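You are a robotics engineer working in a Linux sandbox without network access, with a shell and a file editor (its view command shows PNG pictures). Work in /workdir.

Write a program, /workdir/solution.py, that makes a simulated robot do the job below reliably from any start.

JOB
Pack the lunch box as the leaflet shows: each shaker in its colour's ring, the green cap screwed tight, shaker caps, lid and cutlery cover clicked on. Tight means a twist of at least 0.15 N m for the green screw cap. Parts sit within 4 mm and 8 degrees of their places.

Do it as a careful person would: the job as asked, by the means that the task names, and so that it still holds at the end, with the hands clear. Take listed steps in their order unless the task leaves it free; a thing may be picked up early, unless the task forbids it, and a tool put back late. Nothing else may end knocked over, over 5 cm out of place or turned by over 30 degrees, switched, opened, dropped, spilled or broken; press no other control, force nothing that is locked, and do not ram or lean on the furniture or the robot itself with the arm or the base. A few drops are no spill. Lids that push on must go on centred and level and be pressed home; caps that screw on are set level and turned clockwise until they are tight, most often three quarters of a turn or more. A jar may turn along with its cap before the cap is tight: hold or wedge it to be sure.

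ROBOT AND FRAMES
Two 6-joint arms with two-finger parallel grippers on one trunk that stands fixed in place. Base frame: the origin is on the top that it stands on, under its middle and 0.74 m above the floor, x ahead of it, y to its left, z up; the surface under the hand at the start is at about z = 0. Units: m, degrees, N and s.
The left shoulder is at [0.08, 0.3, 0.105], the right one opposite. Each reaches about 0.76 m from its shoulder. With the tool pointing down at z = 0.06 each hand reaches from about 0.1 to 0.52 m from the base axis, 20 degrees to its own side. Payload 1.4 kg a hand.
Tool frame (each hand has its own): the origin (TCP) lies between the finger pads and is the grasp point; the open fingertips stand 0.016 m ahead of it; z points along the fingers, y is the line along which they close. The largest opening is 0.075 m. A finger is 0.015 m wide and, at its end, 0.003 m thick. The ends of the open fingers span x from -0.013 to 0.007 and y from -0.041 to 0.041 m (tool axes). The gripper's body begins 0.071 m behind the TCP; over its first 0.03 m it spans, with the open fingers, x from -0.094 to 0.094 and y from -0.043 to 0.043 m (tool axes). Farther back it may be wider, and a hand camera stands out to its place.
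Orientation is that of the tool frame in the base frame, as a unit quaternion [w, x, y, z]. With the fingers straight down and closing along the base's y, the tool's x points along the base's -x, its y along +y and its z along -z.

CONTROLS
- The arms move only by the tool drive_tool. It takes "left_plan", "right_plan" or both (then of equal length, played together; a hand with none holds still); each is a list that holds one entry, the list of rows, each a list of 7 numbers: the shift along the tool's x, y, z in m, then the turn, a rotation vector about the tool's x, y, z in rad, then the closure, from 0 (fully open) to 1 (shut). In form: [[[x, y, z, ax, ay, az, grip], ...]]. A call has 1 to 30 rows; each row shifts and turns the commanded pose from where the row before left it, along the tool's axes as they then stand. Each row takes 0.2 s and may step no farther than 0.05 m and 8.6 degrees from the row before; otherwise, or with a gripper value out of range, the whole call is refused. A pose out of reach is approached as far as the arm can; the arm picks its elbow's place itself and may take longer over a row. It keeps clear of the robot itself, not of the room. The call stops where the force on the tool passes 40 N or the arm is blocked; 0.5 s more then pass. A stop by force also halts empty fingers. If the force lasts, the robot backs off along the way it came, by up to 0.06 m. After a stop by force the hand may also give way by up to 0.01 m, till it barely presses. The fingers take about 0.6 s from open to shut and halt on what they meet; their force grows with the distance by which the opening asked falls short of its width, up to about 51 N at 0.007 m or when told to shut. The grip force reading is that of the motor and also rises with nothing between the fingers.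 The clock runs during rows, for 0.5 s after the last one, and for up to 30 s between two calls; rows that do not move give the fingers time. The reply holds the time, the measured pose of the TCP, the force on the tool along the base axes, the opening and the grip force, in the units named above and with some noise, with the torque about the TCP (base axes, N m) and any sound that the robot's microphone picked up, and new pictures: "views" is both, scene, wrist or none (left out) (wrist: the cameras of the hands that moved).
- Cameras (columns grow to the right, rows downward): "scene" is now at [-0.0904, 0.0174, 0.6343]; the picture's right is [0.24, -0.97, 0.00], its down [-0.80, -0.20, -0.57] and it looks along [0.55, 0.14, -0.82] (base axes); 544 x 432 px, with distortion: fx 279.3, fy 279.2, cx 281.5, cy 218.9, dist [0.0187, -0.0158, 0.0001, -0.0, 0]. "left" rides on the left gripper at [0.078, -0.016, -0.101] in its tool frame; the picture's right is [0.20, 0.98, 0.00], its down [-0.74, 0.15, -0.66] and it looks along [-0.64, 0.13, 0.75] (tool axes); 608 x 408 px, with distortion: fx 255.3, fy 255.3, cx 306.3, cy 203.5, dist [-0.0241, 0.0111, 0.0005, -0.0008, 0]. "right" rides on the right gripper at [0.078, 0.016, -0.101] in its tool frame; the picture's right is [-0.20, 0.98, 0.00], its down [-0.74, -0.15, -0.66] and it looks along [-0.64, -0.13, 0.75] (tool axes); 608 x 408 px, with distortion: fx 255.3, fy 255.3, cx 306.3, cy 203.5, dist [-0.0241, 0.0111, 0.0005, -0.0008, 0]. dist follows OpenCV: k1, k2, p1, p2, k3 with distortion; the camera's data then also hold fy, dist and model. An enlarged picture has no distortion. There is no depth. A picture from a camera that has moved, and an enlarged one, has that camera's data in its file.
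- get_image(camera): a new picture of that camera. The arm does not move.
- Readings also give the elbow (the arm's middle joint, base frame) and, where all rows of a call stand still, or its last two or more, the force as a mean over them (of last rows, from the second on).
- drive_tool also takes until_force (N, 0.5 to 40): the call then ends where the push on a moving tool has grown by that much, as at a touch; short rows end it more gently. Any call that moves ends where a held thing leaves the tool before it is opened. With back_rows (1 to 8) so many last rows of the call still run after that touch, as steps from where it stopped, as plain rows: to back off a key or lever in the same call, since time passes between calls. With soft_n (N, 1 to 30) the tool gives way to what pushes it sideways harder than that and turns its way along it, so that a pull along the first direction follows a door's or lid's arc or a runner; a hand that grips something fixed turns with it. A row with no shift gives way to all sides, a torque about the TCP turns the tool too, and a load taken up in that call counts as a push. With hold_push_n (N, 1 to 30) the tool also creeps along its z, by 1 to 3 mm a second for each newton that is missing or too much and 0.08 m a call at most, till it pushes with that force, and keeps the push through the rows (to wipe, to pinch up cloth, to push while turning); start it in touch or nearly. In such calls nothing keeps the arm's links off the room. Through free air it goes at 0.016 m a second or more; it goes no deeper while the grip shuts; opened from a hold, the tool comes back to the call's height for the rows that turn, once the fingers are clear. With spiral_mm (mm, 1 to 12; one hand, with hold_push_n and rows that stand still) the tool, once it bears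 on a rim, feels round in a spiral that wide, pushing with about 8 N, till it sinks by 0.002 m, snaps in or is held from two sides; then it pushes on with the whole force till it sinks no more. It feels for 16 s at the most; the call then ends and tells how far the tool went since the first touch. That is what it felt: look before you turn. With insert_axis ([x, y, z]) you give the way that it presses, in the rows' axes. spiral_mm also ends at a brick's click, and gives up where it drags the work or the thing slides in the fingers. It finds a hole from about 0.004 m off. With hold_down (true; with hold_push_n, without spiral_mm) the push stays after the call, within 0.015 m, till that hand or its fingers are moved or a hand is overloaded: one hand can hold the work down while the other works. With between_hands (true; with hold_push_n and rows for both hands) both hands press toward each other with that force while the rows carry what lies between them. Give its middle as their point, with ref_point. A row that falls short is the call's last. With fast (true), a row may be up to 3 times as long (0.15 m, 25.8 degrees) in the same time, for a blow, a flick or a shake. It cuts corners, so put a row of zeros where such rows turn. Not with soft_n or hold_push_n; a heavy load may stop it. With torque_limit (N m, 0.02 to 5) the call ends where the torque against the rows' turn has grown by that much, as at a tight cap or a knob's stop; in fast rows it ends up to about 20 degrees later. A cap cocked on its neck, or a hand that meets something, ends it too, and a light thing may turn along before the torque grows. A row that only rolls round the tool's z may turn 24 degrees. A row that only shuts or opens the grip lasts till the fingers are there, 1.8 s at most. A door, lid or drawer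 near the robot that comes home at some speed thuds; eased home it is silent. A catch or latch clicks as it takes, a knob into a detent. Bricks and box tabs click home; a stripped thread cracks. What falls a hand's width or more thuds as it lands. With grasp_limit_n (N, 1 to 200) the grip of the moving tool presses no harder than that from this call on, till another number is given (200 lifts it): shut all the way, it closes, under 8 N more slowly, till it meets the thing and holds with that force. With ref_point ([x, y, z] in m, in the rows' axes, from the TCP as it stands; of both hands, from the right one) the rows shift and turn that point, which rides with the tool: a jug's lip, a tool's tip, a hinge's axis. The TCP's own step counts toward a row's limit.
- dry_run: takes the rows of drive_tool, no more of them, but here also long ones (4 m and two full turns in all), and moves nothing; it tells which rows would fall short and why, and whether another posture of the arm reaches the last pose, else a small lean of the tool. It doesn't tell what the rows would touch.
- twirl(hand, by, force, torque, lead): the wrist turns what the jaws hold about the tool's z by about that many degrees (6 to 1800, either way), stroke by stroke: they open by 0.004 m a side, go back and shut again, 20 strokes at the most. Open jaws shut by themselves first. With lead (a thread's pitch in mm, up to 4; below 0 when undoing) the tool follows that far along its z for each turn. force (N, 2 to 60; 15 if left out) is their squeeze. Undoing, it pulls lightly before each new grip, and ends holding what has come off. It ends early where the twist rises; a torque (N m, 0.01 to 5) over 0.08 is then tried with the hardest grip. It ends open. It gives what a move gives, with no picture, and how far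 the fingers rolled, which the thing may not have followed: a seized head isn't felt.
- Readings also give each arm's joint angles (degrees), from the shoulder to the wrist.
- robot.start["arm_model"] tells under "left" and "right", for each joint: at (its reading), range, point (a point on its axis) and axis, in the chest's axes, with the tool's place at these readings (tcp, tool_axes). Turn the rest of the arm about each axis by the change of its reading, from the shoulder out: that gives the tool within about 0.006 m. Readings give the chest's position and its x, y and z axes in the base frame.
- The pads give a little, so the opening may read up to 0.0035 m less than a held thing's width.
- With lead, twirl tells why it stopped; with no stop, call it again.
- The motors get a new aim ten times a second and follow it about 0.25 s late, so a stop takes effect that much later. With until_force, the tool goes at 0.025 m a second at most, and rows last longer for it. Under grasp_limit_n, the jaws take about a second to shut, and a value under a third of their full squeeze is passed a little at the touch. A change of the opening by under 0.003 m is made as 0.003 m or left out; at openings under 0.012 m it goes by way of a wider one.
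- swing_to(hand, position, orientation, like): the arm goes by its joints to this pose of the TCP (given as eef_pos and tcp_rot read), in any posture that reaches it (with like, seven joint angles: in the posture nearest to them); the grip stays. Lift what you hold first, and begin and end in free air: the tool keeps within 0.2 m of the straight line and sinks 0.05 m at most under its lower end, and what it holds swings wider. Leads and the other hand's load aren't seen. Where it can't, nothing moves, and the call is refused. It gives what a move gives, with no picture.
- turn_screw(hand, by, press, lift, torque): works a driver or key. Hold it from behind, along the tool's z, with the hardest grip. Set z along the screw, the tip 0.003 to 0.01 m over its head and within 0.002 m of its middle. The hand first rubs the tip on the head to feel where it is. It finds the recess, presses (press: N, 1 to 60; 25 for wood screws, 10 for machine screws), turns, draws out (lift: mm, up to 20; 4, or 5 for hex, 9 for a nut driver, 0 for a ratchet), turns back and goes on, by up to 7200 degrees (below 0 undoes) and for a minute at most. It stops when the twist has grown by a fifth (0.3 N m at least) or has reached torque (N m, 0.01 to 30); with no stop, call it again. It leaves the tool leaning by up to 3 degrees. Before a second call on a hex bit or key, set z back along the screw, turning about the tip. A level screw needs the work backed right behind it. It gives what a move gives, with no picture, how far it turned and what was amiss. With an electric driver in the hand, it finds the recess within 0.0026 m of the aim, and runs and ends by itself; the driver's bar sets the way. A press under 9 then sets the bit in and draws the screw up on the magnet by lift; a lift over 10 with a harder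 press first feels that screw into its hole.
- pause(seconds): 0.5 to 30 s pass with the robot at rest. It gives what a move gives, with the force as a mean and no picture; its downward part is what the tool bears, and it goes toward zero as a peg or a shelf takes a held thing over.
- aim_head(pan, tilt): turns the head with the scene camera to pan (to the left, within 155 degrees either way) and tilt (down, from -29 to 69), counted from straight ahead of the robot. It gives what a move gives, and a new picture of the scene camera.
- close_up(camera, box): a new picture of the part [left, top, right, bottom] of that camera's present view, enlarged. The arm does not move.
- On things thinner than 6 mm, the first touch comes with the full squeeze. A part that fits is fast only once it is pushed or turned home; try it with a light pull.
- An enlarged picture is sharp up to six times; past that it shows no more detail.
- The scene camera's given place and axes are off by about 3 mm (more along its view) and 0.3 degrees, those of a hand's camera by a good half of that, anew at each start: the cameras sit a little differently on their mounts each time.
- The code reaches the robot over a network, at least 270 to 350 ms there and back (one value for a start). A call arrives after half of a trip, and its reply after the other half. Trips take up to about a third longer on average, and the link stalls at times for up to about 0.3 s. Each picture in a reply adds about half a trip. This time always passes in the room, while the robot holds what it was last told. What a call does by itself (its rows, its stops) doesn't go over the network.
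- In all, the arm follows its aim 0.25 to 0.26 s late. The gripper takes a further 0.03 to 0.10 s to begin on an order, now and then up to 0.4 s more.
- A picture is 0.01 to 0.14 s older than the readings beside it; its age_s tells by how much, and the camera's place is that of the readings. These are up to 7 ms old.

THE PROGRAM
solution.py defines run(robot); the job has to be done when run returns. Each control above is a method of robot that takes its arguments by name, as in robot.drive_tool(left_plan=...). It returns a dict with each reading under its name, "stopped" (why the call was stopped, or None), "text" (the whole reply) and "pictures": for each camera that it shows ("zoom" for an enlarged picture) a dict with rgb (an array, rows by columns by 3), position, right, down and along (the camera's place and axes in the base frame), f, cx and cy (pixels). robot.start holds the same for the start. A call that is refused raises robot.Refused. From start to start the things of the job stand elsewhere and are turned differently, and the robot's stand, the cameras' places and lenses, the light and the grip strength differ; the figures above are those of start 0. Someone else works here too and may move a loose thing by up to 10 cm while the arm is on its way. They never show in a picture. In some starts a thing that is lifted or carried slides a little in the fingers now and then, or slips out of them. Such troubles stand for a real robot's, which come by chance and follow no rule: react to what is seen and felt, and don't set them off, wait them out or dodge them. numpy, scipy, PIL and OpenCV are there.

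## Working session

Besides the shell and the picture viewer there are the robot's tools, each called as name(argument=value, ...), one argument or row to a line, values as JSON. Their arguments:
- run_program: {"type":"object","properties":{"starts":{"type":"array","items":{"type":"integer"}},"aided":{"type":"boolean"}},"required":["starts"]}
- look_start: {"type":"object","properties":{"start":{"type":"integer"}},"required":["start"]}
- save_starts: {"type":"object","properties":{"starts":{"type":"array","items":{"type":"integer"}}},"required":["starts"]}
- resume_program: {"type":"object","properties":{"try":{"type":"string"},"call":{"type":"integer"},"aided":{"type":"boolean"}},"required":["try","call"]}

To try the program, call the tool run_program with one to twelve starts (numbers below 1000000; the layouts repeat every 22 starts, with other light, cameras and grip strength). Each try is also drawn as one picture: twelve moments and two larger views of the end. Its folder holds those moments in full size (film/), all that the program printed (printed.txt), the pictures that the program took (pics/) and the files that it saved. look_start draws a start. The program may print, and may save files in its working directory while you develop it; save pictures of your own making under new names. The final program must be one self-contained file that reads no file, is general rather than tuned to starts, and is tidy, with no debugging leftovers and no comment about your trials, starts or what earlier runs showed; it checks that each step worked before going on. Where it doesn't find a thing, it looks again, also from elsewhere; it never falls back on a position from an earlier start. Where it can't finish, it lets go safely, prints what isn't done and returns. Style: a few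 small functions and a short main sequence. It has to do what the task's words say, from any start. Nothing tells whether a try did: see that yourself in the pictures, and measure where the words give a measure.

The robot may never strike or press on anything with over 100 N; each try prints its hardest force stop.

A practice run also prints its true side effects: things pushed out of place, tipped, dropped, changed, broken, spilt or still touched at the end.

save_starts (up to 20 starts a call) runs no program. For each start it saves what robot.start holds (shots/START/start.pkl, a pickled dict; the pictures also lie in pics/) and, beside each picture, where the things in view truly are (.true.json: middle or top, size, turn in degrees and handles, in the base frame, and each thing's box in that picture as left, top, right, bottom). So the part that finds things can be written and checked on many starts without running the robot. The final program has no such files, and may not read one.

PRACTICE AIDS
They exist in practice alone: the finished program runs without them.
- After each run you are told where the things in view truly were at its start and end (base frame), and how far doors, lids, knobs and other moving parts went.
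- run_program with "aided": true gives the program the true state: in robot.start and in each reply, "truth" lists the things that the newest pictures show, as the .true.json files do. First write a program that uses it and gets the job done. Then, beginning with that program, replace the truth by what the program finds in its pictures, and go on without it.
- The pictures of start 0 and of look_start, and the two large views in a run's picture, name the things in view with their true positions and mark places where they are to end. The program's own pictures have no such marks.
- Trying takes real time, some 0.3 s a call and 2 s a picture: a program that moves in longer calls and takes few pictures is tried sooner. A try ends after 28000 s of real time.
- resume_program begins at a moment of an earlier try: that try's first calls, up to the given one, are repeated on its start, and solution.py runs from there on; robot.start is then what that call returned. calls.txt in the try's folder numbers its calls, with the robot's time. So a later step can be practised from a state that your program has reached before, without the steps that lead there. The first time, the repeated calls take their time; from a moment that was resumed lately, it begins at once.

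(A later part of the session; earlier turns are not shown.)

```bash
cd /workdir; cat src/d_fit.py src/e_kin.py src/f_search.py
```

```text
# ---------------------------------------------------------------- pictures and outline fitting

TINT_AXES = np.float32([[1 / 3, 1 / 3, 1 / 3], [1, -1, 0], [0, -1, 1]])


def tints(rgb):
    """Log brightness, log red over green and log blue over green: light and exposure only add to these."""
    return np.log(np.float32(rgb) + 6) @ TINT_AXES.T


class View:
    """A picture without distortion, with its camera's pose and what of the robot may hide things in it."""

    def __init__(self, picture):
        self.focal = np.array([picture['f'], picture.get('fy', picture['f'])])
        self.centre = np.array([picture['cx'], picture['cy']])
        self.lens = np.array([[self.focal[0], 0, self.centre[0]], [0, self.focal[1], self.centre[1]], [0, 0, 1]])
        self.rgb = picture['rgb']
        if picture.get('dist') is not None:
            self.rgb = cv2.undistort(self.rgb, self.lens, np.array(picture['dist'], float))
        self.size = np.array(self.rgb.shape[1::-1])
        self.smooth = cv2.GaussianBlur(np.float32(self.rgb), (0, 0), 0.7)
        axes = Rotation.from_matrix(np.c_[picture['right'], picture['down'], picture['along']])
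        self.pose = pose(1000 * np.array(picture['position']), axes.as_rotvec(degrees=True))
        self.screens, self._likeness = [], {}

    @cached_property
    def tint(self):
        """The picture's tints less that of the table, which is found as the one that explains most wood and paper."""
        whole = tints(self.smooth)
        ground = self.at_height(np.mgrid[:self.size[1]:8, :self.size[0]:8].transpose(1, 2, 0)[..., ::-1], 0)
        near = norm(ground - (250, 150, 0), axis=2) < 800
        tint = whole[::8, ::8][near | (near.mean() < 0.1)]
        guesses = np.mgrid[0.02:0.33:0.02, -0.5:-0.19:0.02].reshape(2, -1).T
        bare, paper = (cdist(guesses + offset, tint[:, 1:]) < 0.05 for offset in ((0, 0), (-0.1, 0.19)))
        best = ((bare.sum(1) + 0.8 * paper.sum(1) + 20) * np.exp(-50 * ((guesses - (0.18, -0.33)) ** 2).sum(1))).argmax()
        wood = np.r_[np.median(tint[:, 0]) + 0.3, guesses[best]]
        near = tint[(norm(tint[:, 1:] - wood[1:], axis=1) < 0.06) & (tint[:, 0] > wood[0] - 1)]
        return whole - np.float32(np.median(near, 0) if len(near) > 100 else wood)

    def likeness(self, colour):
        """A picture of how well each pixel matches a colour, from 0 to 100."""
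        if colour not in self._likeness:
            tint, spread = np.float32(COLOURS[colour])
            off = cv2.transform(np.square((self.tint - tint) / spread), np.ones((1, 3)))
            self._likeness[colour] = np.int16(100 / (1 + (off / 6) ** 3))
        return self._likeness[colour]

    def shows(self, colour, points):
        """How well the picture matches a colour at rows of points, from 0 to 1; -1 outside the picture."""
        local = cv2.transform(np.float32(points), self.lens @ inv(self.pose)[:3])
        depth = np.maximum(local[..., 2], 1e-3)
        found = cv2.remap(self.likeness(colour), local[..., 0] / depth, local[..., 1] / depth, cv2.INTER_NEAREST, borderValue=-100)
        return found / np.float32(100)

    @property
    def eye(self):
        return self.pose[:3, 3]

    def pixels(self, points):
        local = carried(inv(self.pose), points)
        return local[..., :2] / np.maximum(local[..., 2:], 1e-3) * self.focal + self.centre

    def rays(self, pixels):
        flat = (np.asarray(pixels, float) - self.centre) / self.focal
        rays = np.concatenate([flat, np.ones_like(flat[..., :1])], -1) @ self.pose[:3, :3].T
        return rays / norm(rays, axis=-1, keepdims=True)

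    def at_height(self, pixels, z):
        rays = self.rays(pixels)
        return self.eye + rays * (z - self.eye[2]) / np.minimum(rays[..., 2:], -1e-3)

    def inside(self, pixels, margin=4):
        return ((pixels > margin) & (pixels < self.size - 1 - margin)).all(-1)

    def crop(self, points):
        """The box in the picture to enlarge for these points."""
        pixels = np.clip(self.pixels(points), 0, self.size)
        half = self.size * np.clip((np.ptp(pixels, axis=0) + 24) / self.size, 1 / 6, 1).max() / 2
        middle = np.clip((pixels.min(0) + pixels.max(0)) / 2, half, self.size - half)
        return [int(edge) for edge in np.r_[middle - half, middle + half]]

    def sample(self, pixels):
        pixels = np.float32(pixels)
        return cv2.remap(self.smooth, pixels[..., 0], pixels[..., 1], cv2.INTER_LINEAR, borderMode=cv2.BORDER_REPLICATE)


class Outline:
    """The points on a body's edges that a view should show, and the change of colour expected across each."""

    def __init__(self, view, solids, at, others=(), most=500):
        self.view = view
        points, along = self._edge_points(solids, at, most)
        pixels = view.pixels(carried(at, points))
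        across = (view.pixels(carried(at, points + 0.1 * along)) - pixels)[:, ::-1] * (1, -1)
        across /= norm(across, axis=1, keepdims=True) + 1e-9
        depth = norm(carried(at, points) - view.eye, axis=1)
        gap = np.maximum(1.5, 0.4 * view.focal[0] / depth)[:, None]
        rays = view.rays(np.r_[pixels - gap * across, pixels, pixels + gap * across])
        traced = cast([(solids, at), *others, *view.screens], view.eye, rays)
        reach, colour, normal = (np.array(np.split(part, 3)) for part in traced)
        reach = np.minimum(reach, 1e4)
        seam = (colour[0] == colour[2]) & ((normal[0] * normal[2]).sum(1) > 0.95) & (abs(reach[0] - reach[2]) < 4)
        keep = (reach[1] > depth - 1.5) & ~seam & (colour != 'robot').all(0)
        self.points, self.across, self.origin = points[keep], across[keep], pixels[keep]
        self.change = np.array([np.subtract(COLOURS[b][0], COLOURS[a][0]) for a, b in colour[::2, keep].T]).reshape(-1, 3)
        self.change[:, 0] = np.sign(self.change[:, 0]) * np.maximum(abs(self.change[:, 0]) - 0.7, 0) / 2
        self.coloured = norm(self.change, axis=1) > 0.1

    def _edge_points(self, solids, at, most):
        view, eye = self.view, carried(inv(at), self.view.eye)
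        start, end, first, second = np.concatenate([solid.edges for solid in solids]).transpose(1, 0, 2)
        horizon = ((start - eye) * first).sum(1) * ((start - eye) * second).sum(1) < 0
        keep = horizon | ((first * second).sum(1) < 0.8)
        start, way = start[keep], (end - start)[keep]
        length = np.r_[0, norm(way, axis=1).cumsum()]
        mark = np.linspace(0, length[-1], 8 * most + 2)[1:-1]
        edge = np.searchsorted(length, mark) - 1
        along = way[edge] / norm(way[edge], axis=1, keepdims=True)
        points = start[edge] + along * (mark - length[edge])[:, None]
        shown = np.flatnonzero(view.inside(view.pixels(carried(at, points))))
        apart = 2.5 * norm(eye) / view.focal[0] / (mark[1] - mark[0])
        shown = shown[::int(max(len(shown) / most, apart, 0.5) + 0.5)]
        return points[shown], along[shown]

    def search(self, span):
        """Looks across each edge point. Gives the offsets (pixels) and strengths of the likely edges there."""
        pitch = max(1.0, span / 16)
        steps = np.arange(-np.ceil(span / pitch) - 4, np.ceil(span / pitch) + 5) * pitch
        line = self.origin[:, None] + steps[:, None] * self.across[:, None]
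        side = self.across[:, None, ::-1] * (1.2, -1.2)
        colours = (self.view.sample(line) + self.view.sample(line + side) + self.view.sample(line - side)) / 3
        profile = tints(colours)
        slope, contrast = (norm(values[:, 4:-2] - values[:, 2:-4], axis=2) for values in (colours, profile))
        before, peak, after = slope[:, :-2], slope[:, 1:-1], slope[:, 2:]
        offset = steps[4:-4] + pitch * np.clip((after - before) / (2 * (2 * peak - before - after) + 1e-6), -0.5, 0.5)
        strength = ((peak >= before) & (peak > after)) * (1 - 1 / (1 + (contrast[:, 1:-1] / 0.07) ** 2))
        step = (profile[:, 6:-2] + profile[:, 7:-1] - profile[:, 2:-6] - profile[:, 1:-7]) / 2
        match = np.einsum('psc,pc->ps', step, self.change) / ((self.change ** 2).sum(1, keepdims=True) + 1e-6)
        return offset, strength * np.where(self.coloured[:, None], np.clip(2.5 * match - 0.2, 0.03, 1), 0.5)

    def misses(self, at):
        """How far each point lies across its edge from where the search began, and how that goes with the pose."""
        tried = [at] + [at @ pose(d[:3], d[3:]) for d in 0.01 * np.eye(6)]
        across = ((self.view.pixels([carried(t, self.points) for t in tried]) - self.origin) * self.across).sum(2)
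        return across[0], (across[1:] - across[0]).T / 0.01


class Fit:
    """Fits a body's pose to its edges in some views.

    `loose` says how far the body may have shifted and turned from the guess, about the pose `pivot` if one is
    given, and `span` how far to look for edges. `score` is the share of colour edges that the pictures bear out,
    `doubt` what is left uncertain."""

    def __init__(self, views, solids, guess, loose, span, others=(), pivot=None, most=500):
        self.guess, self.pose = guess, guess
        self.score, self.count, self.doubt = 0.0, 0, np.maximum(loose, 1e-3)
        lever = np.eye(4) if pivot is None else inv(pivot) @ guess
        seen = np.array([twist(lever @ pose(d[:3], d[3:]) @ inv(lever)) for d in 0.01 * np.eye(6)]) / 0.01 / self.doubt
        self.prior = seen @ seen.T
        for wide in (span, span / 2.5, span / 8):
            self.outlines = [Outline(view, solids, self.pose, others, most) for view in views]
            self.outlines = [outline for outline in self.outlines if len(outline.points) > 5]
            if not self.outlines:
                return
            scales = [self._scale(outline) for outline in self.outlines]
            found = [outline.search(max(wide * s, 4)) for outline, s in zip(self.outlines, scales)]
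            for window in wide * np.array([0.6, 0.4, 0.28, 0.2]):
                self._step(found, scales, window, wide == span)
        self._rate(found, scales)

    def _scale(self, outline):
        """Pixels to the millimetre."""
        return outline.view.focal[0] / np.median(norm(carried(self.pose, outline.points) - outline.view.eye, axis=1))

    def _step(self, found, scales, within, coarse):
        weight = self.prior
        pull = -weight @ twist(inv(self.guess) @ self.pose)
        for outline, (offset, strength), scale in zip(self.outlines, found, scales):
            now, slope = outline.misses(self.pose)
            miss, window = offset - now[:, None], max(within * scale, 0.9)
            belief = strength * np.exp(-0.5 * (miss / window) ** 2)
            belief *= np.where(outline.coloured, 1, 0.3 if coarse else 1)[:, None] / (belief.sum(1, keepdims=True) + 0.15)
            trust = min(30 / len(now), 1) / max(min(window, 2.5), 0.25 * scale) ** 2
            weight = weight + trust * slope.T @ (slope * belief.sum(1, keepdims=True))
            pull = pull + trust * slope.T @ (belief * miss).sum(1)
        step = np.linalg.solve(weight, pull)
        self.pose, self.doubt = self.pose @ pose(step[:3], step[3:]), np.sqrt(np.diag(inv(weight)))

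    def _rate(self, found, scales):
        borne, coloured = [], []
        for outline, (offset, strength), scale in zip(self.outlines, found, scales):
            close = abs(offset - outline.misses(self.pose)[0][:, None]) < max(1.3, 0.7 * scale)
            borne.append(np.minimum((strength * close).max(1) / 0.4, 1))
            coloured.append(outline.coloured)
        borne, coloured = np.concatenate(borne), np.concatenate(coloured)
        self.count = len(borne)
        self.score = np.average(borne, weights=np.where(coloured, 1, 0.15))
# ---------------------------------------------------------------- kinematics

SIDE = {'left': 1, 'right': -1}
LOWEST = np.array([-148, -88, 20, -88, 2, -118])
HIGHEST = np.array([173, 118, 175, 88, 178, 118])
DOWN, HEAD = turn(y=180), (-160, 0, 640, 1)
UPPER_ARM, FOREARM, WRIST_DROP, TOOL = 264.0, (245.0, 60.0), 74.0, (44.0, 0.0, 166.3)


def foot(hand):
    """Where an arm's first axis stands, at the height of the shoulder."""
    return np.array([60.0, 300.0 * SIDE[hand], 105.0])


def links(hand, joints):
    """The poses of shoulder, elbow, wrist, hand and tool."""
    side = SIDE[hand]
    shoulder = pose(foot(hand), (0, 0, -side * joints[0])) @ pose((20, 0, 0), (0, joints[1], 0))
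    elbow = shoulder @ pose((0, 0, UPPER_ARM), (0, joints[2] - 90, 0))
    wrist = elbow @ pose((FOREARM[0], 0, FOREARM[1]), (0, joints[3] - 90, 0))
    palm = wrist @ pose((0, 0, -WRIST_DROP), (side * (joints[4] - 90), 0, 0)) @ turn(z=side * joints[5]) @ DOWN
    return shoulder, elbow, wrist, palm, palm @ pose(TOOL)


def tool_at(hand, joints):
    return links(hand, joints)[-1]


def joints_for(hand, tool):
    """The joint angles for a tool pose; beyond the arm's length the elbow comes out below its range."""
    side = SIDE[hand]
    palm = carried(tool, np.negative(TOOL)) - foot(hand)
    yaw = heading(palm)
    axes = turn(z=-yaw) @ tool @ DOWN
    pitch, sway, roll = heading(axes[2::-2, 2]), -np.degrees(np.arcsin(axes[1, 2])), heading(axes[1, 1::-1])
    out = norm(palm[:2]) - 20 + WRIST_DROP * np.sin(np.radians(pitch))
    up = palm[2] + WRIST_DROP * np.cos(np.radians(pitch))
    upper, fore, span = UPPER_ARM, norm(FOREARM), np.hypot(out, up)
    shoulder = np.degrees(np.arctan2(out, up) - np.arccos(np.clip((upper ** 2 + span ** 2 - fore ** 2) / (2 * upper * span), -1, 1)))
    elbow = np.degrees(np.arccos(np.clip((span ** 2 - upper ** 2 - fore ** 2) / (2 * upper * fore), -1, 1))) + heading(FOREARM)
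    elbow -= max(span - upper - fore, 0)
    return np.array([-side * yaw, shoulder, elbow, pitch + 180 - shoulder - elbow, 90 + side * sway, side * roll])


def burden(joints):
    """The torque of the arm's own weight at each joint, in N m."""
    upper, fore, pitch = np.radians(np.cumsum(joints[1:4]) - (0, 90, 180))
    wrist = -1.6 * np.sin(pitch)
    elbow = wrist + 4.9 * np.cos(fore) + 1.45 * np.sin(fore)
    return np.array([0, elbow + 8.1 * np.sin(upper), elbow, wrist, 0.63 * np.cos(np.radians(joints[4])) * np.cos(pitch), 0])


# What the robot's own guard keeps the left arm from: rods, each with its two ends and how much thinner it is than a foot.
RODS = np.array([*(rod for y in (-300, 300) for rod in ((60, y, 0, 60, y, 119, 0), (60, y - 68, 38, 60, y + 68, 38, 14))),
                 (19, 0, 40, -163, 0, 480, 33), (4, 0, 30, 4, 0, 31, 10), (60, -300, 105, 48, -254, 360, 10)])


def crowding(joints, opening):
    """How much room either arm has in a posture, before the guard keeps it from the stand or from the other arm."""
    _, _, wrist, _, tool = links('left', joints)
    balls = [(x, side * y, z) for x, y, z in ((-4, opening / 2, 5), (1, opening / 2 + 18, -60), (-69, 45, -65)) for side in (-1, 1)]
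    ways = np.r_[carried(tool, [*balls, (90, -21, -103)]), carried(wrist, [(22, 10, -26)])][:, None] - RODS[:, :3]
    rods = RODS[:, 3:6] - RODS[:, :3]
    ways -= rods * np.clip((ways * rods).sum(2) / (rods * rods).sum(1), 0, 1)[..., None]
    return ((norm(ways, axis=2) + RODS[:, 6]).min(1) - (79, 79, 80, 80, 93, 93, 79, 133)).min()


def finger(side):
    """A finger's cross-sections from tip to root, its inner face at y = 0."""
    return [block(7 - back, thick, z, z, (7 + back) / 2, side * thick / 2)[::2]
            for z, back, thick in ((16, -5, 2.5), (-16, -37, 7.5), (-54, -75, 24), (-72, -96, 24))]


FINGERS = {side: [Solid('robot', np.vstack(finger(side)[:2])), Solid('robot', np.vstack(finger(side)[1:]))] for side in (-1, 1)}
FINGERTIPS = [Solid('black', [(x, side * (37.7 + y), z) for z, back, thick in ((15.5, -3, 2), (13, -6.6, 3), (-16, -30, 7.5))
                              for x in (6.3, back) for y in (0, thick)]) for side in (-1, 1)]
PAD = np.array([(x, 0, z) for z in np.arange(15.5, -12, -1) for x in np.arange(6, max(z - 19, -13), -1)])
PALM = [Solid('robot', block(106, 92, -95, -70, -43)), Solid('robot', drum(30, -200, -95, -44))]
LIMBS = [[Solid('robot', block(80, 80, -40, 304))], [Solid('robot', block(325, 76, -38, 98, 122))],
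         [Solid('robot', block(130, 80, -105, 35, 30))]]
STAND = [*(Solid('robot', points) for y in (-300, 300) for points in (drum(42, 0, 140, 60, y), block(72, 202, 0, 6, 60, y))),
         Solid('robot', drum(55, 0, 20)), Solid('robot', np.r_[drum(28, 0, 1), drum(28, 480, 481, -125)])]


def hand_bodies(tool, opening):
    return [(PALM, tool)] + [(FINGERS[side], tool @ shift(y=side * opening / 2)) for side in (-1, 1)]


def hand_points(hand, opening):
    """Points all over a hand, and how far to keep things from each."""
    points = []
    for z in (16, 11, 5, -1, -8, -16, -28, -40, -54):
        back, thick = z - 21, np.interp(z, (-54, -16, 16), (24, 7.5, 2.5))
        for x in np.linspace(7, back, 2 + int((7 - back) / (6.5 if z > -20 else 14))):
            points += [(x, side * (opening / 2 + thick), z, max(-z / 12, 0)) for side in (-1, 1)]
    points += [(x, y * max(40, opening / 2 + 20), -72, 12) for x in (-90, -44, 3) for y in (-1, 0, 1)]
    points = np.array([*points, (89, -16 * SIDE[hand], -116, 26), (40, -8 * SIDE[hand], -122, 14), (-44, 0, -130, 38),
                       (-44, 0, -185, 45), (-44, 0, -240, 50)])
    return points[:, :3], points[:, 3]
# ---------------------------------------------------------------- finding things

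def within_reach(points):
    return (np.hypot(points[:, 0] - 60, abs(points[:, 1]) - 300) < 780) & (points[:, 0] > -130)


def vacant(bodies, points):
    """Which points lie outside the hulls of all these bodies."""
    return np.all([(carried(inv(at), points) @ solid.planes[0][:, :3].T + solid.planes[0][:, 3]).max(-1) > 4
                   for solids, at in [*bodies, (STAND, np.eye(4))] for solid in solids], 0)


def rim_match(view, kind, places, z, gap, stride=1):
    """For places (x, y, heading): how well the picture has the kind's colours inside its outline and not outside."""
    angle = np.radians(places[:, 2])
    spin, middle = np.complex64(np.exp(1j * angle))[:, None], np.complex64(places[:, :2] @ (1, 1j))[:, None]
    steps = []
    for colour, points, normals, spans in kind.rims:
        points, normals = (np.complex64(part[::stride] @ (1, 1j)) * spin for part in (points, normals))
        points += middle
        far_side = ((points - complex(*view.eye[:2])) * normals.conj()).real > 0
        heights = np.where(far_side, *np.float32(z + spans[::stride, ::-1].T))
        probes = (points + way * normals for way in (-gap, gap))
        inner, outer = (view.shows(colour, cv2.merge([probe.real, probe.imag, heights])) for probe in probes)
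        steps.append(np.where(np.minimum(inner, outer) < 0, 0.2, inner * (1 - 0.9 * outer)))
    return np.hstack(steps).mean(1)


def candidates(view, kind, z, around, radius, count, taken):
    """The best few places of a kind in one picture, each as its match and its pose."""
    stride = max(1, int(0.6 * kind.step * view.focal[0] / norm(view.eye - np.r_[around[:2], 0])))
    coloured = cv2.dilate(view.likeness(kind.rims[0][0])[::stride, ::stride], np.ones((5, 5))) > 50
    spots = view.at_height(np.argwhere(coloured)[:, ::-1] * stride, z + kind.rims[0][3].mean())
    spots[:, :2] = (spots[:, :2] / kind.step).round() * kind.step
    near = (norm(spots[:, :2] - around[:2], axis=1) < radius + kind.radius) & within_reach(spots)
    spots = np.unique(spots[near].round(2), axis=0)
    if len(spots):
        ways = spots - view.eye
        spots = spots[cast(view.screens, view.eye, ways / norm(ways, axis=1, keepdims=True))[0] > norm(ways, axis=1)]
    if not len(spots):
        return []
    middle = kind.rims[0][1].mean(0)
    headings = np.arange(0, max(kind.period, 1), np.degrees(1.4 * kind.step / norm(kind.rims[0][1] - middle, axis=1).max()))
    offsets = np.array([np.r_[-turn(z=angle)[:2, :2] @ middle, angle] for angle in headings])
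    places = (spots[:, None] * (1, 1, 0) + offsets).reshape(-1, 3)
    for stride, kept in ((4, 1500), (1, 300)):
        batches = np.array_split(places, len(places) // 20000 + 1)
        match = np.concatenate([rim_match(view, kind, batch, z, kind.step, stride) for batch in batches])
        if stride == 1:
            match *= vacant(taken, places * (1, 1, 0) + (0, 0, z + 6))
        best = np.argsort(-match)[:kept]
        places, match = places[best], match[best]
    found = []
    for value, (x, y, angle) in zip(match, places):
        if value > 0.25 and len(found) < count and all(norm(at[:2, 3] - (x, y)) > 5 * kind.step for _, at in found):
            found.append((value, pose((x, y, z), (0, 0, angle))))
    return found


def search(views, kind, z, around, radius, taken=()):
    """The likely poses of a kind of thing at a height, near a point and outside some bodies, by falling merit."""
    rough = [(value, at, view) for view in views for value, at in candidates(view, kind, z, around, radius, 4, taken)]
    fitted = []
    for _, at, view in sorted(rough, key=lambda item: -item[0])[:10]:
        for guess in (at, at @ turn(z=180)) if kind is BOX else (at,):
            loose = (2 * kind.step, 2 * kind.step, 0, 0, 0, 6 if kind.period else 0)
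            fit = Fit([view], kind.solids, guess, loose, 2 * kind.step, most=250)
            place = np.r_[fit.pose[:2, 3], heading(fit.pose[:, 0])]
            match = rim_match(view, kind, place[None], z, 1 + 0.4 * kind.step)[0]
            if norm(place[:2] - around[:2]) < radius and vacant(taken, fit.pose[:3, 3] + (0, 0, 6)):
                fitted.append((np.sqrt(match * fit.score), fit.pose))
    return sorted(fitted, key=lambda item: -item[0])
```

```bash
cd /workdir; cat src/g_arm.py src/h_scene.py src/i_route.py
```

```text
# ---------------------------------------------------------------- arms

LAG = np.array([0.45, 0.55, 0.7, 0.8, 0.8, 0.68])
STIFFNESS = np.radians([80, 80, 80, 10, 10, 10])
ROW_UNITS = np.repeat([0.001, np.pi / 180], 3)
WIDEST = 75.0
# An arm's errors: shift of its foot, offsets of its joints, give of its big and small joints, pose of its tool.
USUAL_ERRORS = np.r_[np.zeros(9), 0.07, 0.5, np.zeros(6)]
ERROR_SPREAD = np.r_[8, 8, 8, 1, 1, 1, 2.5, 2.5, 2.5, 0.04, 0.2, 1.2, 1.2, 1.2, 0.2, 0.2, 0.2]


class Trouble(Exception):
    """A step did not work."""


def joint_errors(errors, joints):
    return errors[3:9] + np.repeat(errors[9:11], 3) * burden(joints)


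def true_tool(hand, errors, joints):
    return pose(errors[:3]) @ tool_at(hand, joints + joint_errors(errors, joints)) @ pose(errors[11:14], errors[14:])


class Arm:
    """One arm. `joints` are as read, `goal` is where they were last sent, and `pose` is where the tool truly is."""

    def __init__(self, robot, hand):
        self.robot, self.hand = robot, hand
        self.errors, self.lag = USUAL_ERRORS.copy(), {way: LAG.copy() for way in (-1, 1)}
        self.aim, self.sent, self.sense, self.sag = None, None, np.zeros(6), np.zeros(6)
        self.closure, self.squeeze, self.push, self.snapped, self.refused = 0.0, 200, 0, False, []
        self.read(robot.start)
        self.goal = self.joints
        self.frame = View(robot.start['pictures'][hand])
        self.mount = self.stated_mount = inv(tool_at(hand, self.joints)) @ self.frame.pose

    def read(self, reply):
        rotation = Rotation.from_quat(np.roll(reply[self.hand + '_tcp_rot'], -1)).as_rotvec(degrees=True)
        self.joints = joints_for(self.hand, pose(1000 * np.array(reply[self.hand + '_eef_pos']), rotation))
        self.opening, self.torque = 1000 * reply[self.hand + '_opening'], reply[self.hand + '_moment'][2]
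        self.snapped |= 'snap' in reply.get('text', '')

    @property
    def pose(self):
        return self.tool(self.joints)

    @property
    def gape(self):
        """How wide the fingers are open, or are about to be."""
        return max(self.opening, (1 - self.closure) * WIDEST)

    def tool(self, joints):
        return true_tool(self.hand, self.errors, joints)

    def camera(self, joints, errors):
        return true_tool(self.hand, errors, joints) @ self.mount

    def solve(self, tool):
        """The joint readings at which the tool truly has this pose."""
        joints = joints_for(self.hand, pose(-self.errors[:3]) @ tool @ pose(-self.errors[11:14], -self.errors[14:]))
        return joints - joint_errors(self.errors, joints - self.errors[3:9])

    def bodies(self):
        limbs = links(self.hand, self.joints + joint_errors(self.errors, self.joints))
        return hand_bodies(self.pose, self.opening) + [(solids, pose(self.errors[:3]) @ at) for solids, at in zip(LIMBS, limbs)]

    def regain(self):
        """Makes the commanded pose known again, as it isn't at first or after a stop."""
        self.sense, self.sag, self.push = np.zeros(6), np.zeros(6), 0
        for rise in (0, 8, 20):
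            aim = np.clip(joints_for(self.hand, shift(z=rise) @ tool_at(self.hand, self.joints)), LOWEST, HIGHEST)
            tool = tool_at(self.hand, aim)
            tool[:3, 3] = tool[:3, 3].round(1)
            orientation = np.roll(Rotation.from_matrix(tool[:3, :3]).as_quat(), 1)
            try:
                self.read(self.robot.swing_to(hand=self.hand, position=list(tool[:3, 3] / 1000), orientation=list(orientation)))
            except self.robot.Refused:
                continue
            self.aim, self.goal, self.sent = aim, aim, tool
            return
        self.aim, self.goal, self.sent = self.joints, self.joints, tool_at(self.hand, self.joints)

    def _rows(self, aim):
        """The fewest rows that take the command to these joint angles. The robot takes rows to four decimals."""
        aim = np.clip(aim, LOWEST - 1.5, HIGHEST + 1.5)
        for count in range(int(abs(aim - self.aim).max() / 12) + 1, 200):
            sent, rows = self.sent, []
            for joints in np.linspace(self.aim, aim, count + 1)[1:]:
                rows.append((twist(inv(sent) @ tool_at(self.hand, joints)) * ROW_UNITS).round(4))
                sent = sent @ pose(*np.split(rows[-1] / ROW_UNITS, 2))
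            if (norm(np.reshape(rows / ROW_UNITS, (-1, 2, 3)), axis=2) < (45, 8.4)).all():
                break
        self.aim, self.sent = aim, sent
        return [[*row, self.closure] for row in rows]

    def command(self, aims):
        """Sends the command through these joint angles."""
        rows = [row for aim in aims for row in self._rows(aim)]
        for first in range(0, len(rows), 30):
            reply = self.robot.drive_tool(**{self.hand + '_plan': [rows[first:first + 30]]}, grasp_limit_n=self.squeeze)
            self.read(reply)
            if 'out of reach' in reply['text']:
                self.refused.append(self.joints)
            if reply['stopped'] or 'out of reach' in reply['text']:
                self.regain()
                raise Trouble(f'the {self.hand} arm was stopped: {reply["stopped"] or "out of reach"}')

    def _lead(self, joints):
        """How far the command has to lead the soft joints for the tool to push straight down."""
        if not self.push:
            return 0
        heights = np.array([tool_at(self.hand, joints + step)[2, 3] for step in np.r_[np.zeros((1, 6)), 0.01 * np.eye(6)]])
        return -self.push * np.degrees(heights[1:] - heights[0]) / 10 / STIFFNESS

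    def follow(self, path):
        """Takes the joints along a path. The command leads each joint by what its friction holds it back."""
        if self.aim is None:
            self.regain()
        aims = []
        for joints in path:
            moved = joints - self.goal
            self.sense, self.goal = np.where(abs(moved) > 0.03, np.sign(moved), self.sense), joints
            lag = np.where(self.sense > 0, self.lag[1], self.lag[-1]) + (0, 0.055 * abs(burden(joints)[1]), 0, 0, 0, 0)
            aims.append(joints + self.sense * lag + self.sag + self._lead(joints))
        self.command(aims)

    def land(self, tool, within=np.inf, path=()):
        """Brings the tool to a pose, always from the same side, and again while it is off. Learns friction and sag."""
        joints, self.sag = self.solve(tool), np.zeros(6)
        sense = np.where([0, 1, 1, 1, 0, 0], np.sign(self.solve(shift(z=-10) @ tool) - joints), 1)
        for _ in range(6):
            self.follow([*path, *(joints - sense * back for back in (1.5, 1.5, 0.9, 0.5, 0.2, 0))])
            slight = np.clip(joints - self.joints, -0.3, 0.3)
            for way, lag in self.lag.items():
                self.lag[way] = np.clip(lag + 0.3 * (sense == way) * way * slight, LAG - 0.35, LAG + 0.35)
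            if norm((self.pose - tool)[:3, 3] * (1, 1, 0.3)) < within:
                break
            path, self.sag = (), self.sag + 0.7 * np.clip(joints - self.joints - slight, -1.5, 1.5)

    def line(self, start, end, step):
        """The joint angles along a straight line between two poses of the tool."""
        way = twist(inv(start) @ end)
        shares = np.linspace(0, 1, int(max(norm(way[:3]), 1.5 * norm(way[3:])) / step) + 2)[1:]
        return [self.solve(start @ pose(share * way[:3], share * way[3:])) for share in shares]

    def slide(self, tool, step=8):
        self.follow(self.line(self.tool(self.goal), tool, step))

    def settle(self, tool):
        """Lowers the tool onto a pose, making up for the height that it is off by."""
        self.slide(shift(z=5) @ tool)
        for most in (7, 2, 2):
            short = min(self.pose[2, 3] - tool[2, 3] - 0.4, most)
            if short > 0.4:
                self.slide(shift(z=-short) @ self.tool(self.goal), 1.5)

    def press(self, force):
        self.push = force
        self.follow([self.goal] * 2)

    def relax(self):
        """Takes all load off what the tool touches."""
        self.sense, self.sag, self.push, self.goal = np.zeros(6), np.zeros(6), 0, self.joints
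        self.follow([self.goal] * 2)

    def grip(self, opening, force=200):
        self.closure, self.squeeze = float(np.clip(1 - opening / WIDEST, 0, 1)), force
        self.command([self.aim] * 2)

    def look(self, points=None):
        """A picture from the hand's camera: all of it, or enlarged to show some points."""
        if points is None:
            view = View(self.robot.get_image(camera=self.hand)['pictures'][self.hand])
        else:
            self.frame.pose = self.camera(self.joints, self.errors)
            view = View(self.robot.close_up(camera=self.hand, box=self.frame.crop(points))['pictures']['zoom'])
        view.joints = joints_for(self.hand, view.pose @ inv(self.stated_mount))
        view.opening = self.opening
        return self.place(view)

    def place(self, view):
        """Gives a view of this arm its true pose, and the hand as a screen."""
        view.pose = self.camera(view.joints, self.errors)
        view.screens = hand_bodies(self.tool(view.joints), view.opening)
        return view
# ---------------------------------------------------------------- the scene

class Part:
    """A thing in the room. It rides on its carrier, a part or an arm, if it has one.

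    `doubt` is how far off its place may be; one that is `adrift` has been lost and may lie on anything."""

    def __init__(self, name, kind):
        self.name, self.kind, self.carrier, self.offset = name, kind, None, shift(z=kind.foot)
        self.found, self.adrift, self.doubt = False, False, 7.0
        self.period, self.hold, self.origin, self.failures = kind.period, None, None, []

    @property
    def root(self):
        return self.carrier.root if isinstance(self.carrier, Part) else self

    @property
    def known(self):
        return self.root.found

    @property
    def pose(self):
        return self.offset if self.carrier is None else self.carrier.pose @ self.offset

    @property
    def body(self):
        return self.kind.solids, self.pose

    @property
    def hem(self):
        return carried(self.pose, self.kind.hem)

    def put(self, at, carrier=None):
        self.found, self.carrier, self.offset = True, carrier, at if carrier is None else inv(carrier.pose) @ at

    def lose(self, z=None):
        self.put(level(self.pose, z))
        self.found, self.adrift, self.doubt = False, True, 7.0

    def like(self, at):
        """Of the poses that look the same as this one, the one nearest to the part's present heading."""
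        off = heading(at[:, 0]) - heading(self.pose[:, 0])
        return at @ turn(z=(wrapped(off, self.period) if self.period else 0) - off)


class Scene:
    """The robot and what it knows of the things round it."""

    def __init__(self, robot):
        self.robot = robot
        self.arms = [Arm(robot, hand) for hand in SIDE]
        self.parts = {name: Part(name, kind) for name, kind in THINGS.items()}
        self.done, self.borders = set(), None

    def __getitem__(self, name):
        return self.parts[name]

    def bodies(self, *but):
        return [part.body for part in self.parts.values() if part.known and part not in but]

    def loose(self):
        """The things of the job that lie by themselves."""
        return [part for part in self.parts.values() if part.kind.holds and part.carrier is None]

    def stake_out(self):
        """Takes the stretch of table that the things of the job lie on as the one to work in."""
        self.borders = ConvexHull(np.concatenate([part.hem[:, :2] for part in self.loose() if part.known])).equations

    def beyond(self, points):
        return (points[..., :2] @ self.borders[:, :2].T + self.borders[:, 2]).max(-1)


def ground(scene, part, at):
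    """The height of what a part would lie on at this place."""
    flat = [other.body for other in scene.parts.values() if other.known and other.kind in (TRAY, DISH, BOX, LID, COVER)]
    return max(100 - cast(flat, np.r_[at[:2, 3], 100], np.array([[0, 0, -1.0]]))[0][0], 0) if part.kind.radius < 55 else at[2, 3]


def pick_out(scene, part, views, around=(250, 0), radius=1000):
    """Where some pictures show a part lying, apart from look-alikes that are known; None if they don't."""
    colour = part.kind.solids[0].colour
    taken = [other.body for other in scene.parts.values() if other is not part and other.known
             and (other.kind.solids[0].colour == colour or other.kind is LEAFLET)]
    for merit, at in search(views, part.kind, part.pose[2, 3], np.array(around), radius, taken)[:1]:
        if merit > part.kind.merit:
            sight = views[0].eye - at[:3, 3]
            return part.like(shift(*sight * (ground(scene, part, at) - at[2, 3]) / sight[2]) @ at)


def head_view(scene, pan, crops):
    """Enlarged pictures from the head at this pan. `crops` gives their boxes for the whole picture."""
    whole = View(scene.robot.aim_head(pan=pan, tilt=58)['pictures']['scene'])
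    views = [View(scene.robot.close_up(camera='scene', box=box)['pictures']['zoom']) for box in crops(whole)]
    for view in views:
        view.screens = [body for arm in scene.arms for body in arm.bodies()]
    return views


def halves(view):
    boxes = (np.tile(view.centre, 2) + view.focal[0] * np.array([-0.35, y - 0.28, 0.35, y + 0.28]) for y in (-0.24, 0.24))
    return [[int(edge) for edge in box] for box in boxes]


def survey(scene, parts):
    """Looks the table over from the head for these parts."""
    views = [view for pan in (70, 42, 14, -14, -42, -70) for view in head_view(scene, pan, halves)]
    arms, leaflet = views[0].screens, scene['leaflet']
    for part in parts:
        for view in views:
            view.screens = arms + [leaflet.body] * leaflet.known
        if part.name == 'rack':
            for _, at in search(views, RACKED, 0, np.zeros(2), 1200)[:1]:
                part.put(at)
                scene['long divider'].put(at @ shift(0, 22, 6))
                scene['short divider'].put(at @ shift(0, -22, 6))
        elif part.name == 'rest':
            if scene['fork'].known:
                part.put(level(scene['fork'].pose, 0) @ shift(y=26.5))
        else:
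            for zone in [(part.pose[:2, 3], 150)] * part.adrift + [()]:
                if not part.known and (at := pick_out(scene, part, views, *zone)) is not None:
                    part.put(at)
# ---------------------------------------------------------------- ways for the arms

TUCKED = np.array([-75, -15, 75, 75, 90, 0.0])
PARKED = np.array([-145, 50, 30, 80, 90, 0.0])


def held_by(scene, arm):
    return next((part for part in scene.parts.values() if part.carrier is arm), None)


def other_arm(scene, arm):
    return scene.arms[1 - scene.arms.index(arm)]


def slack(joints):
    """How far joint angles are from the ends of their ranges."""
    return np.minimum(joints - LOWEST, HIGHEST - joints).min(-1)


def leeway(arm, joints, opening):
    """How much room a posture has before the robot's guard, as reckoned and as met with."""
    return min([crowding(joints, opening)] + [2 * abs(joints - refused).max() - 16 for refused in arm.refused])


def ease(arm, tool, opening=WIDEST):
    """How far a pose of the tool is from all limits of the arm, in about degrees."""
    joints = arm.solve(tool)
    spare = slack(joints)
    return spare if spare < 0 else min(spare, leeway(arm, joints, opening) / 2 + 1.5)


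def room(scene, tools, points, margins, *but):
    """For each of some poses: how far points that ride with it keep from everything but the parts named."""
    tools = np.array(tools)
    placed = points @ tools[:, :3, :3].transpose(0, 2, 1) + tools[:, None, :3, 3]
    return clearance(placed, margins, scene.bodies(*but) + [(STAND, np.eye(4))])


def outfit(scene, arm):
    """Points all over a hand and its load, and how far to keep things from each."""
    points, margins = hand_points(arm.hand, arm.gape)
    held = held_by(scene, arm)
    load = carried(held.offset, held.kind.hem) if held else np.zeros((0, 3))
    return np.r_[points, load], np.r_[margins, np.zeros(len(load))]


def pinch(scene, arm, path):
    """By how much the hand and its load lack room along a path of joint angles: in all, and at the worst."""
    postures = np.concatenate([np.linspace(start, end, int(abs(end - start).max() / 3) + 2) for start, end in zip(path, path[1:])])
    tools = np.array([arm.tool(joints) for joints in postures])
    gaps = np.minimum(room(scene, tools, *outfit(scene, arm), held_by(scene, arm)), [leeway(arm, joints, arm.gape) + 15 for joints in postures])
    gone = np.r_[0, norm(np.diff(tools[:, :3, 3], axis=0), axis=1).cumsum()]
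    needed = np.minimum(np.minimum(gaps[0] + 0.1 * gone, gaps[-1] + 0.1 * (gone[-1] - gone)), 18) - 2
    lack = np.maximum(needed - gaps, 0)
    return lack @ lack, lack.max()


def posture_for(arm, tool):
    return np.clip(arm.solve(tool), LOWEST + 2, HIGHEST - 2)


def raised(arm, joints, height, radius):
    """A posture like this one, with the tool at least so high and at most so far out."""
    tool = arm.tool(joints)
    out = tool[:2, 3] - foot(arm.hand)[:2]
    return posture_for(arm, shift(*out * min(radius / norm(out) - 1, 0), max(height - tool[2, 3], 0)) @ tool)


def route(scene, arm, joints):
    """A clear path to a posture, without its end: up, over and down, and bent at random for as long as that helps."""
    ends, tried, chance = (arm.goal, joints), [], np.random.default_rng(0)
    hang, far = outfit(scene, arm)[0][:, 2].max(), apart(*map(arm.tool, ends)) > 100
    for height, radius in product((0, 60, 85, 115, 160, 210)[int(far):], (np.inf, 330)):
        first, last = ([raised(arm, end, height + hang, out) for out in (np.inf, radius)] for end in ends)
        vias = [*first, (first[1] + last[1]) / 2, *last[::-1]]
        tried.append((pinch(scene, arm, [ends[0], *vias, ends[1]]), vias))
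        if tried[-1][0][0] == 0:
            return vias
    lack, vias = min(tried, key=lambda item: item[0])
    for which in chance.integers(len(vias), size=300):
        if lack[1] > 2:
            tool = arm.tool(vias[which])
            tool = pose(tool[:3, 3] + chance.normal(0, 18, 3), (0, 0, chance.normal(0, 15))) @ shift(*-tool[:3, 3]) @ tool
            bent = [*vias[:which], posture_for(arm, tool), *vias[which + 1:]]
            lack, vias = min((lack, vias), (pinch(scene, arm, [ends[0], *bent, ends[1]]), bent), key=lambda item: item[0])
    if lack[1] > 12:
        raise Trouble(f'there is no clear way for the {arm.hand} arm')
    return vias


def stow(scene, arm, posture=TUCKED):
    """Takes an arm out of the way."""
    if abs(arm.goal - posture).max() > 5:
        near, far = (np.r_[max(joints[0], -130), TUCKED[1:]] for joints in (arm.goal, posture))
        arm.follow([*route(scene, arm, near), near, far, posture])


def travel(scene, arm, tool, within=np.inf):
    """Takes an arm's tool to a pose in free air."""
    stow(scene, other_arm(scene, arm))
    if arm.goal[0] < PARKED[0] + 5:
        stow(scene, arm)
    joints = arm.solve(tool)
    if slack(joints) < -1:
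        raise Trouble(f'the {arm.hand} arm cannot reach that far')
    arm.land(tool, within, route(scene, arm, joints) if abs(joints - arm.goal).max() > 3 else ())
```

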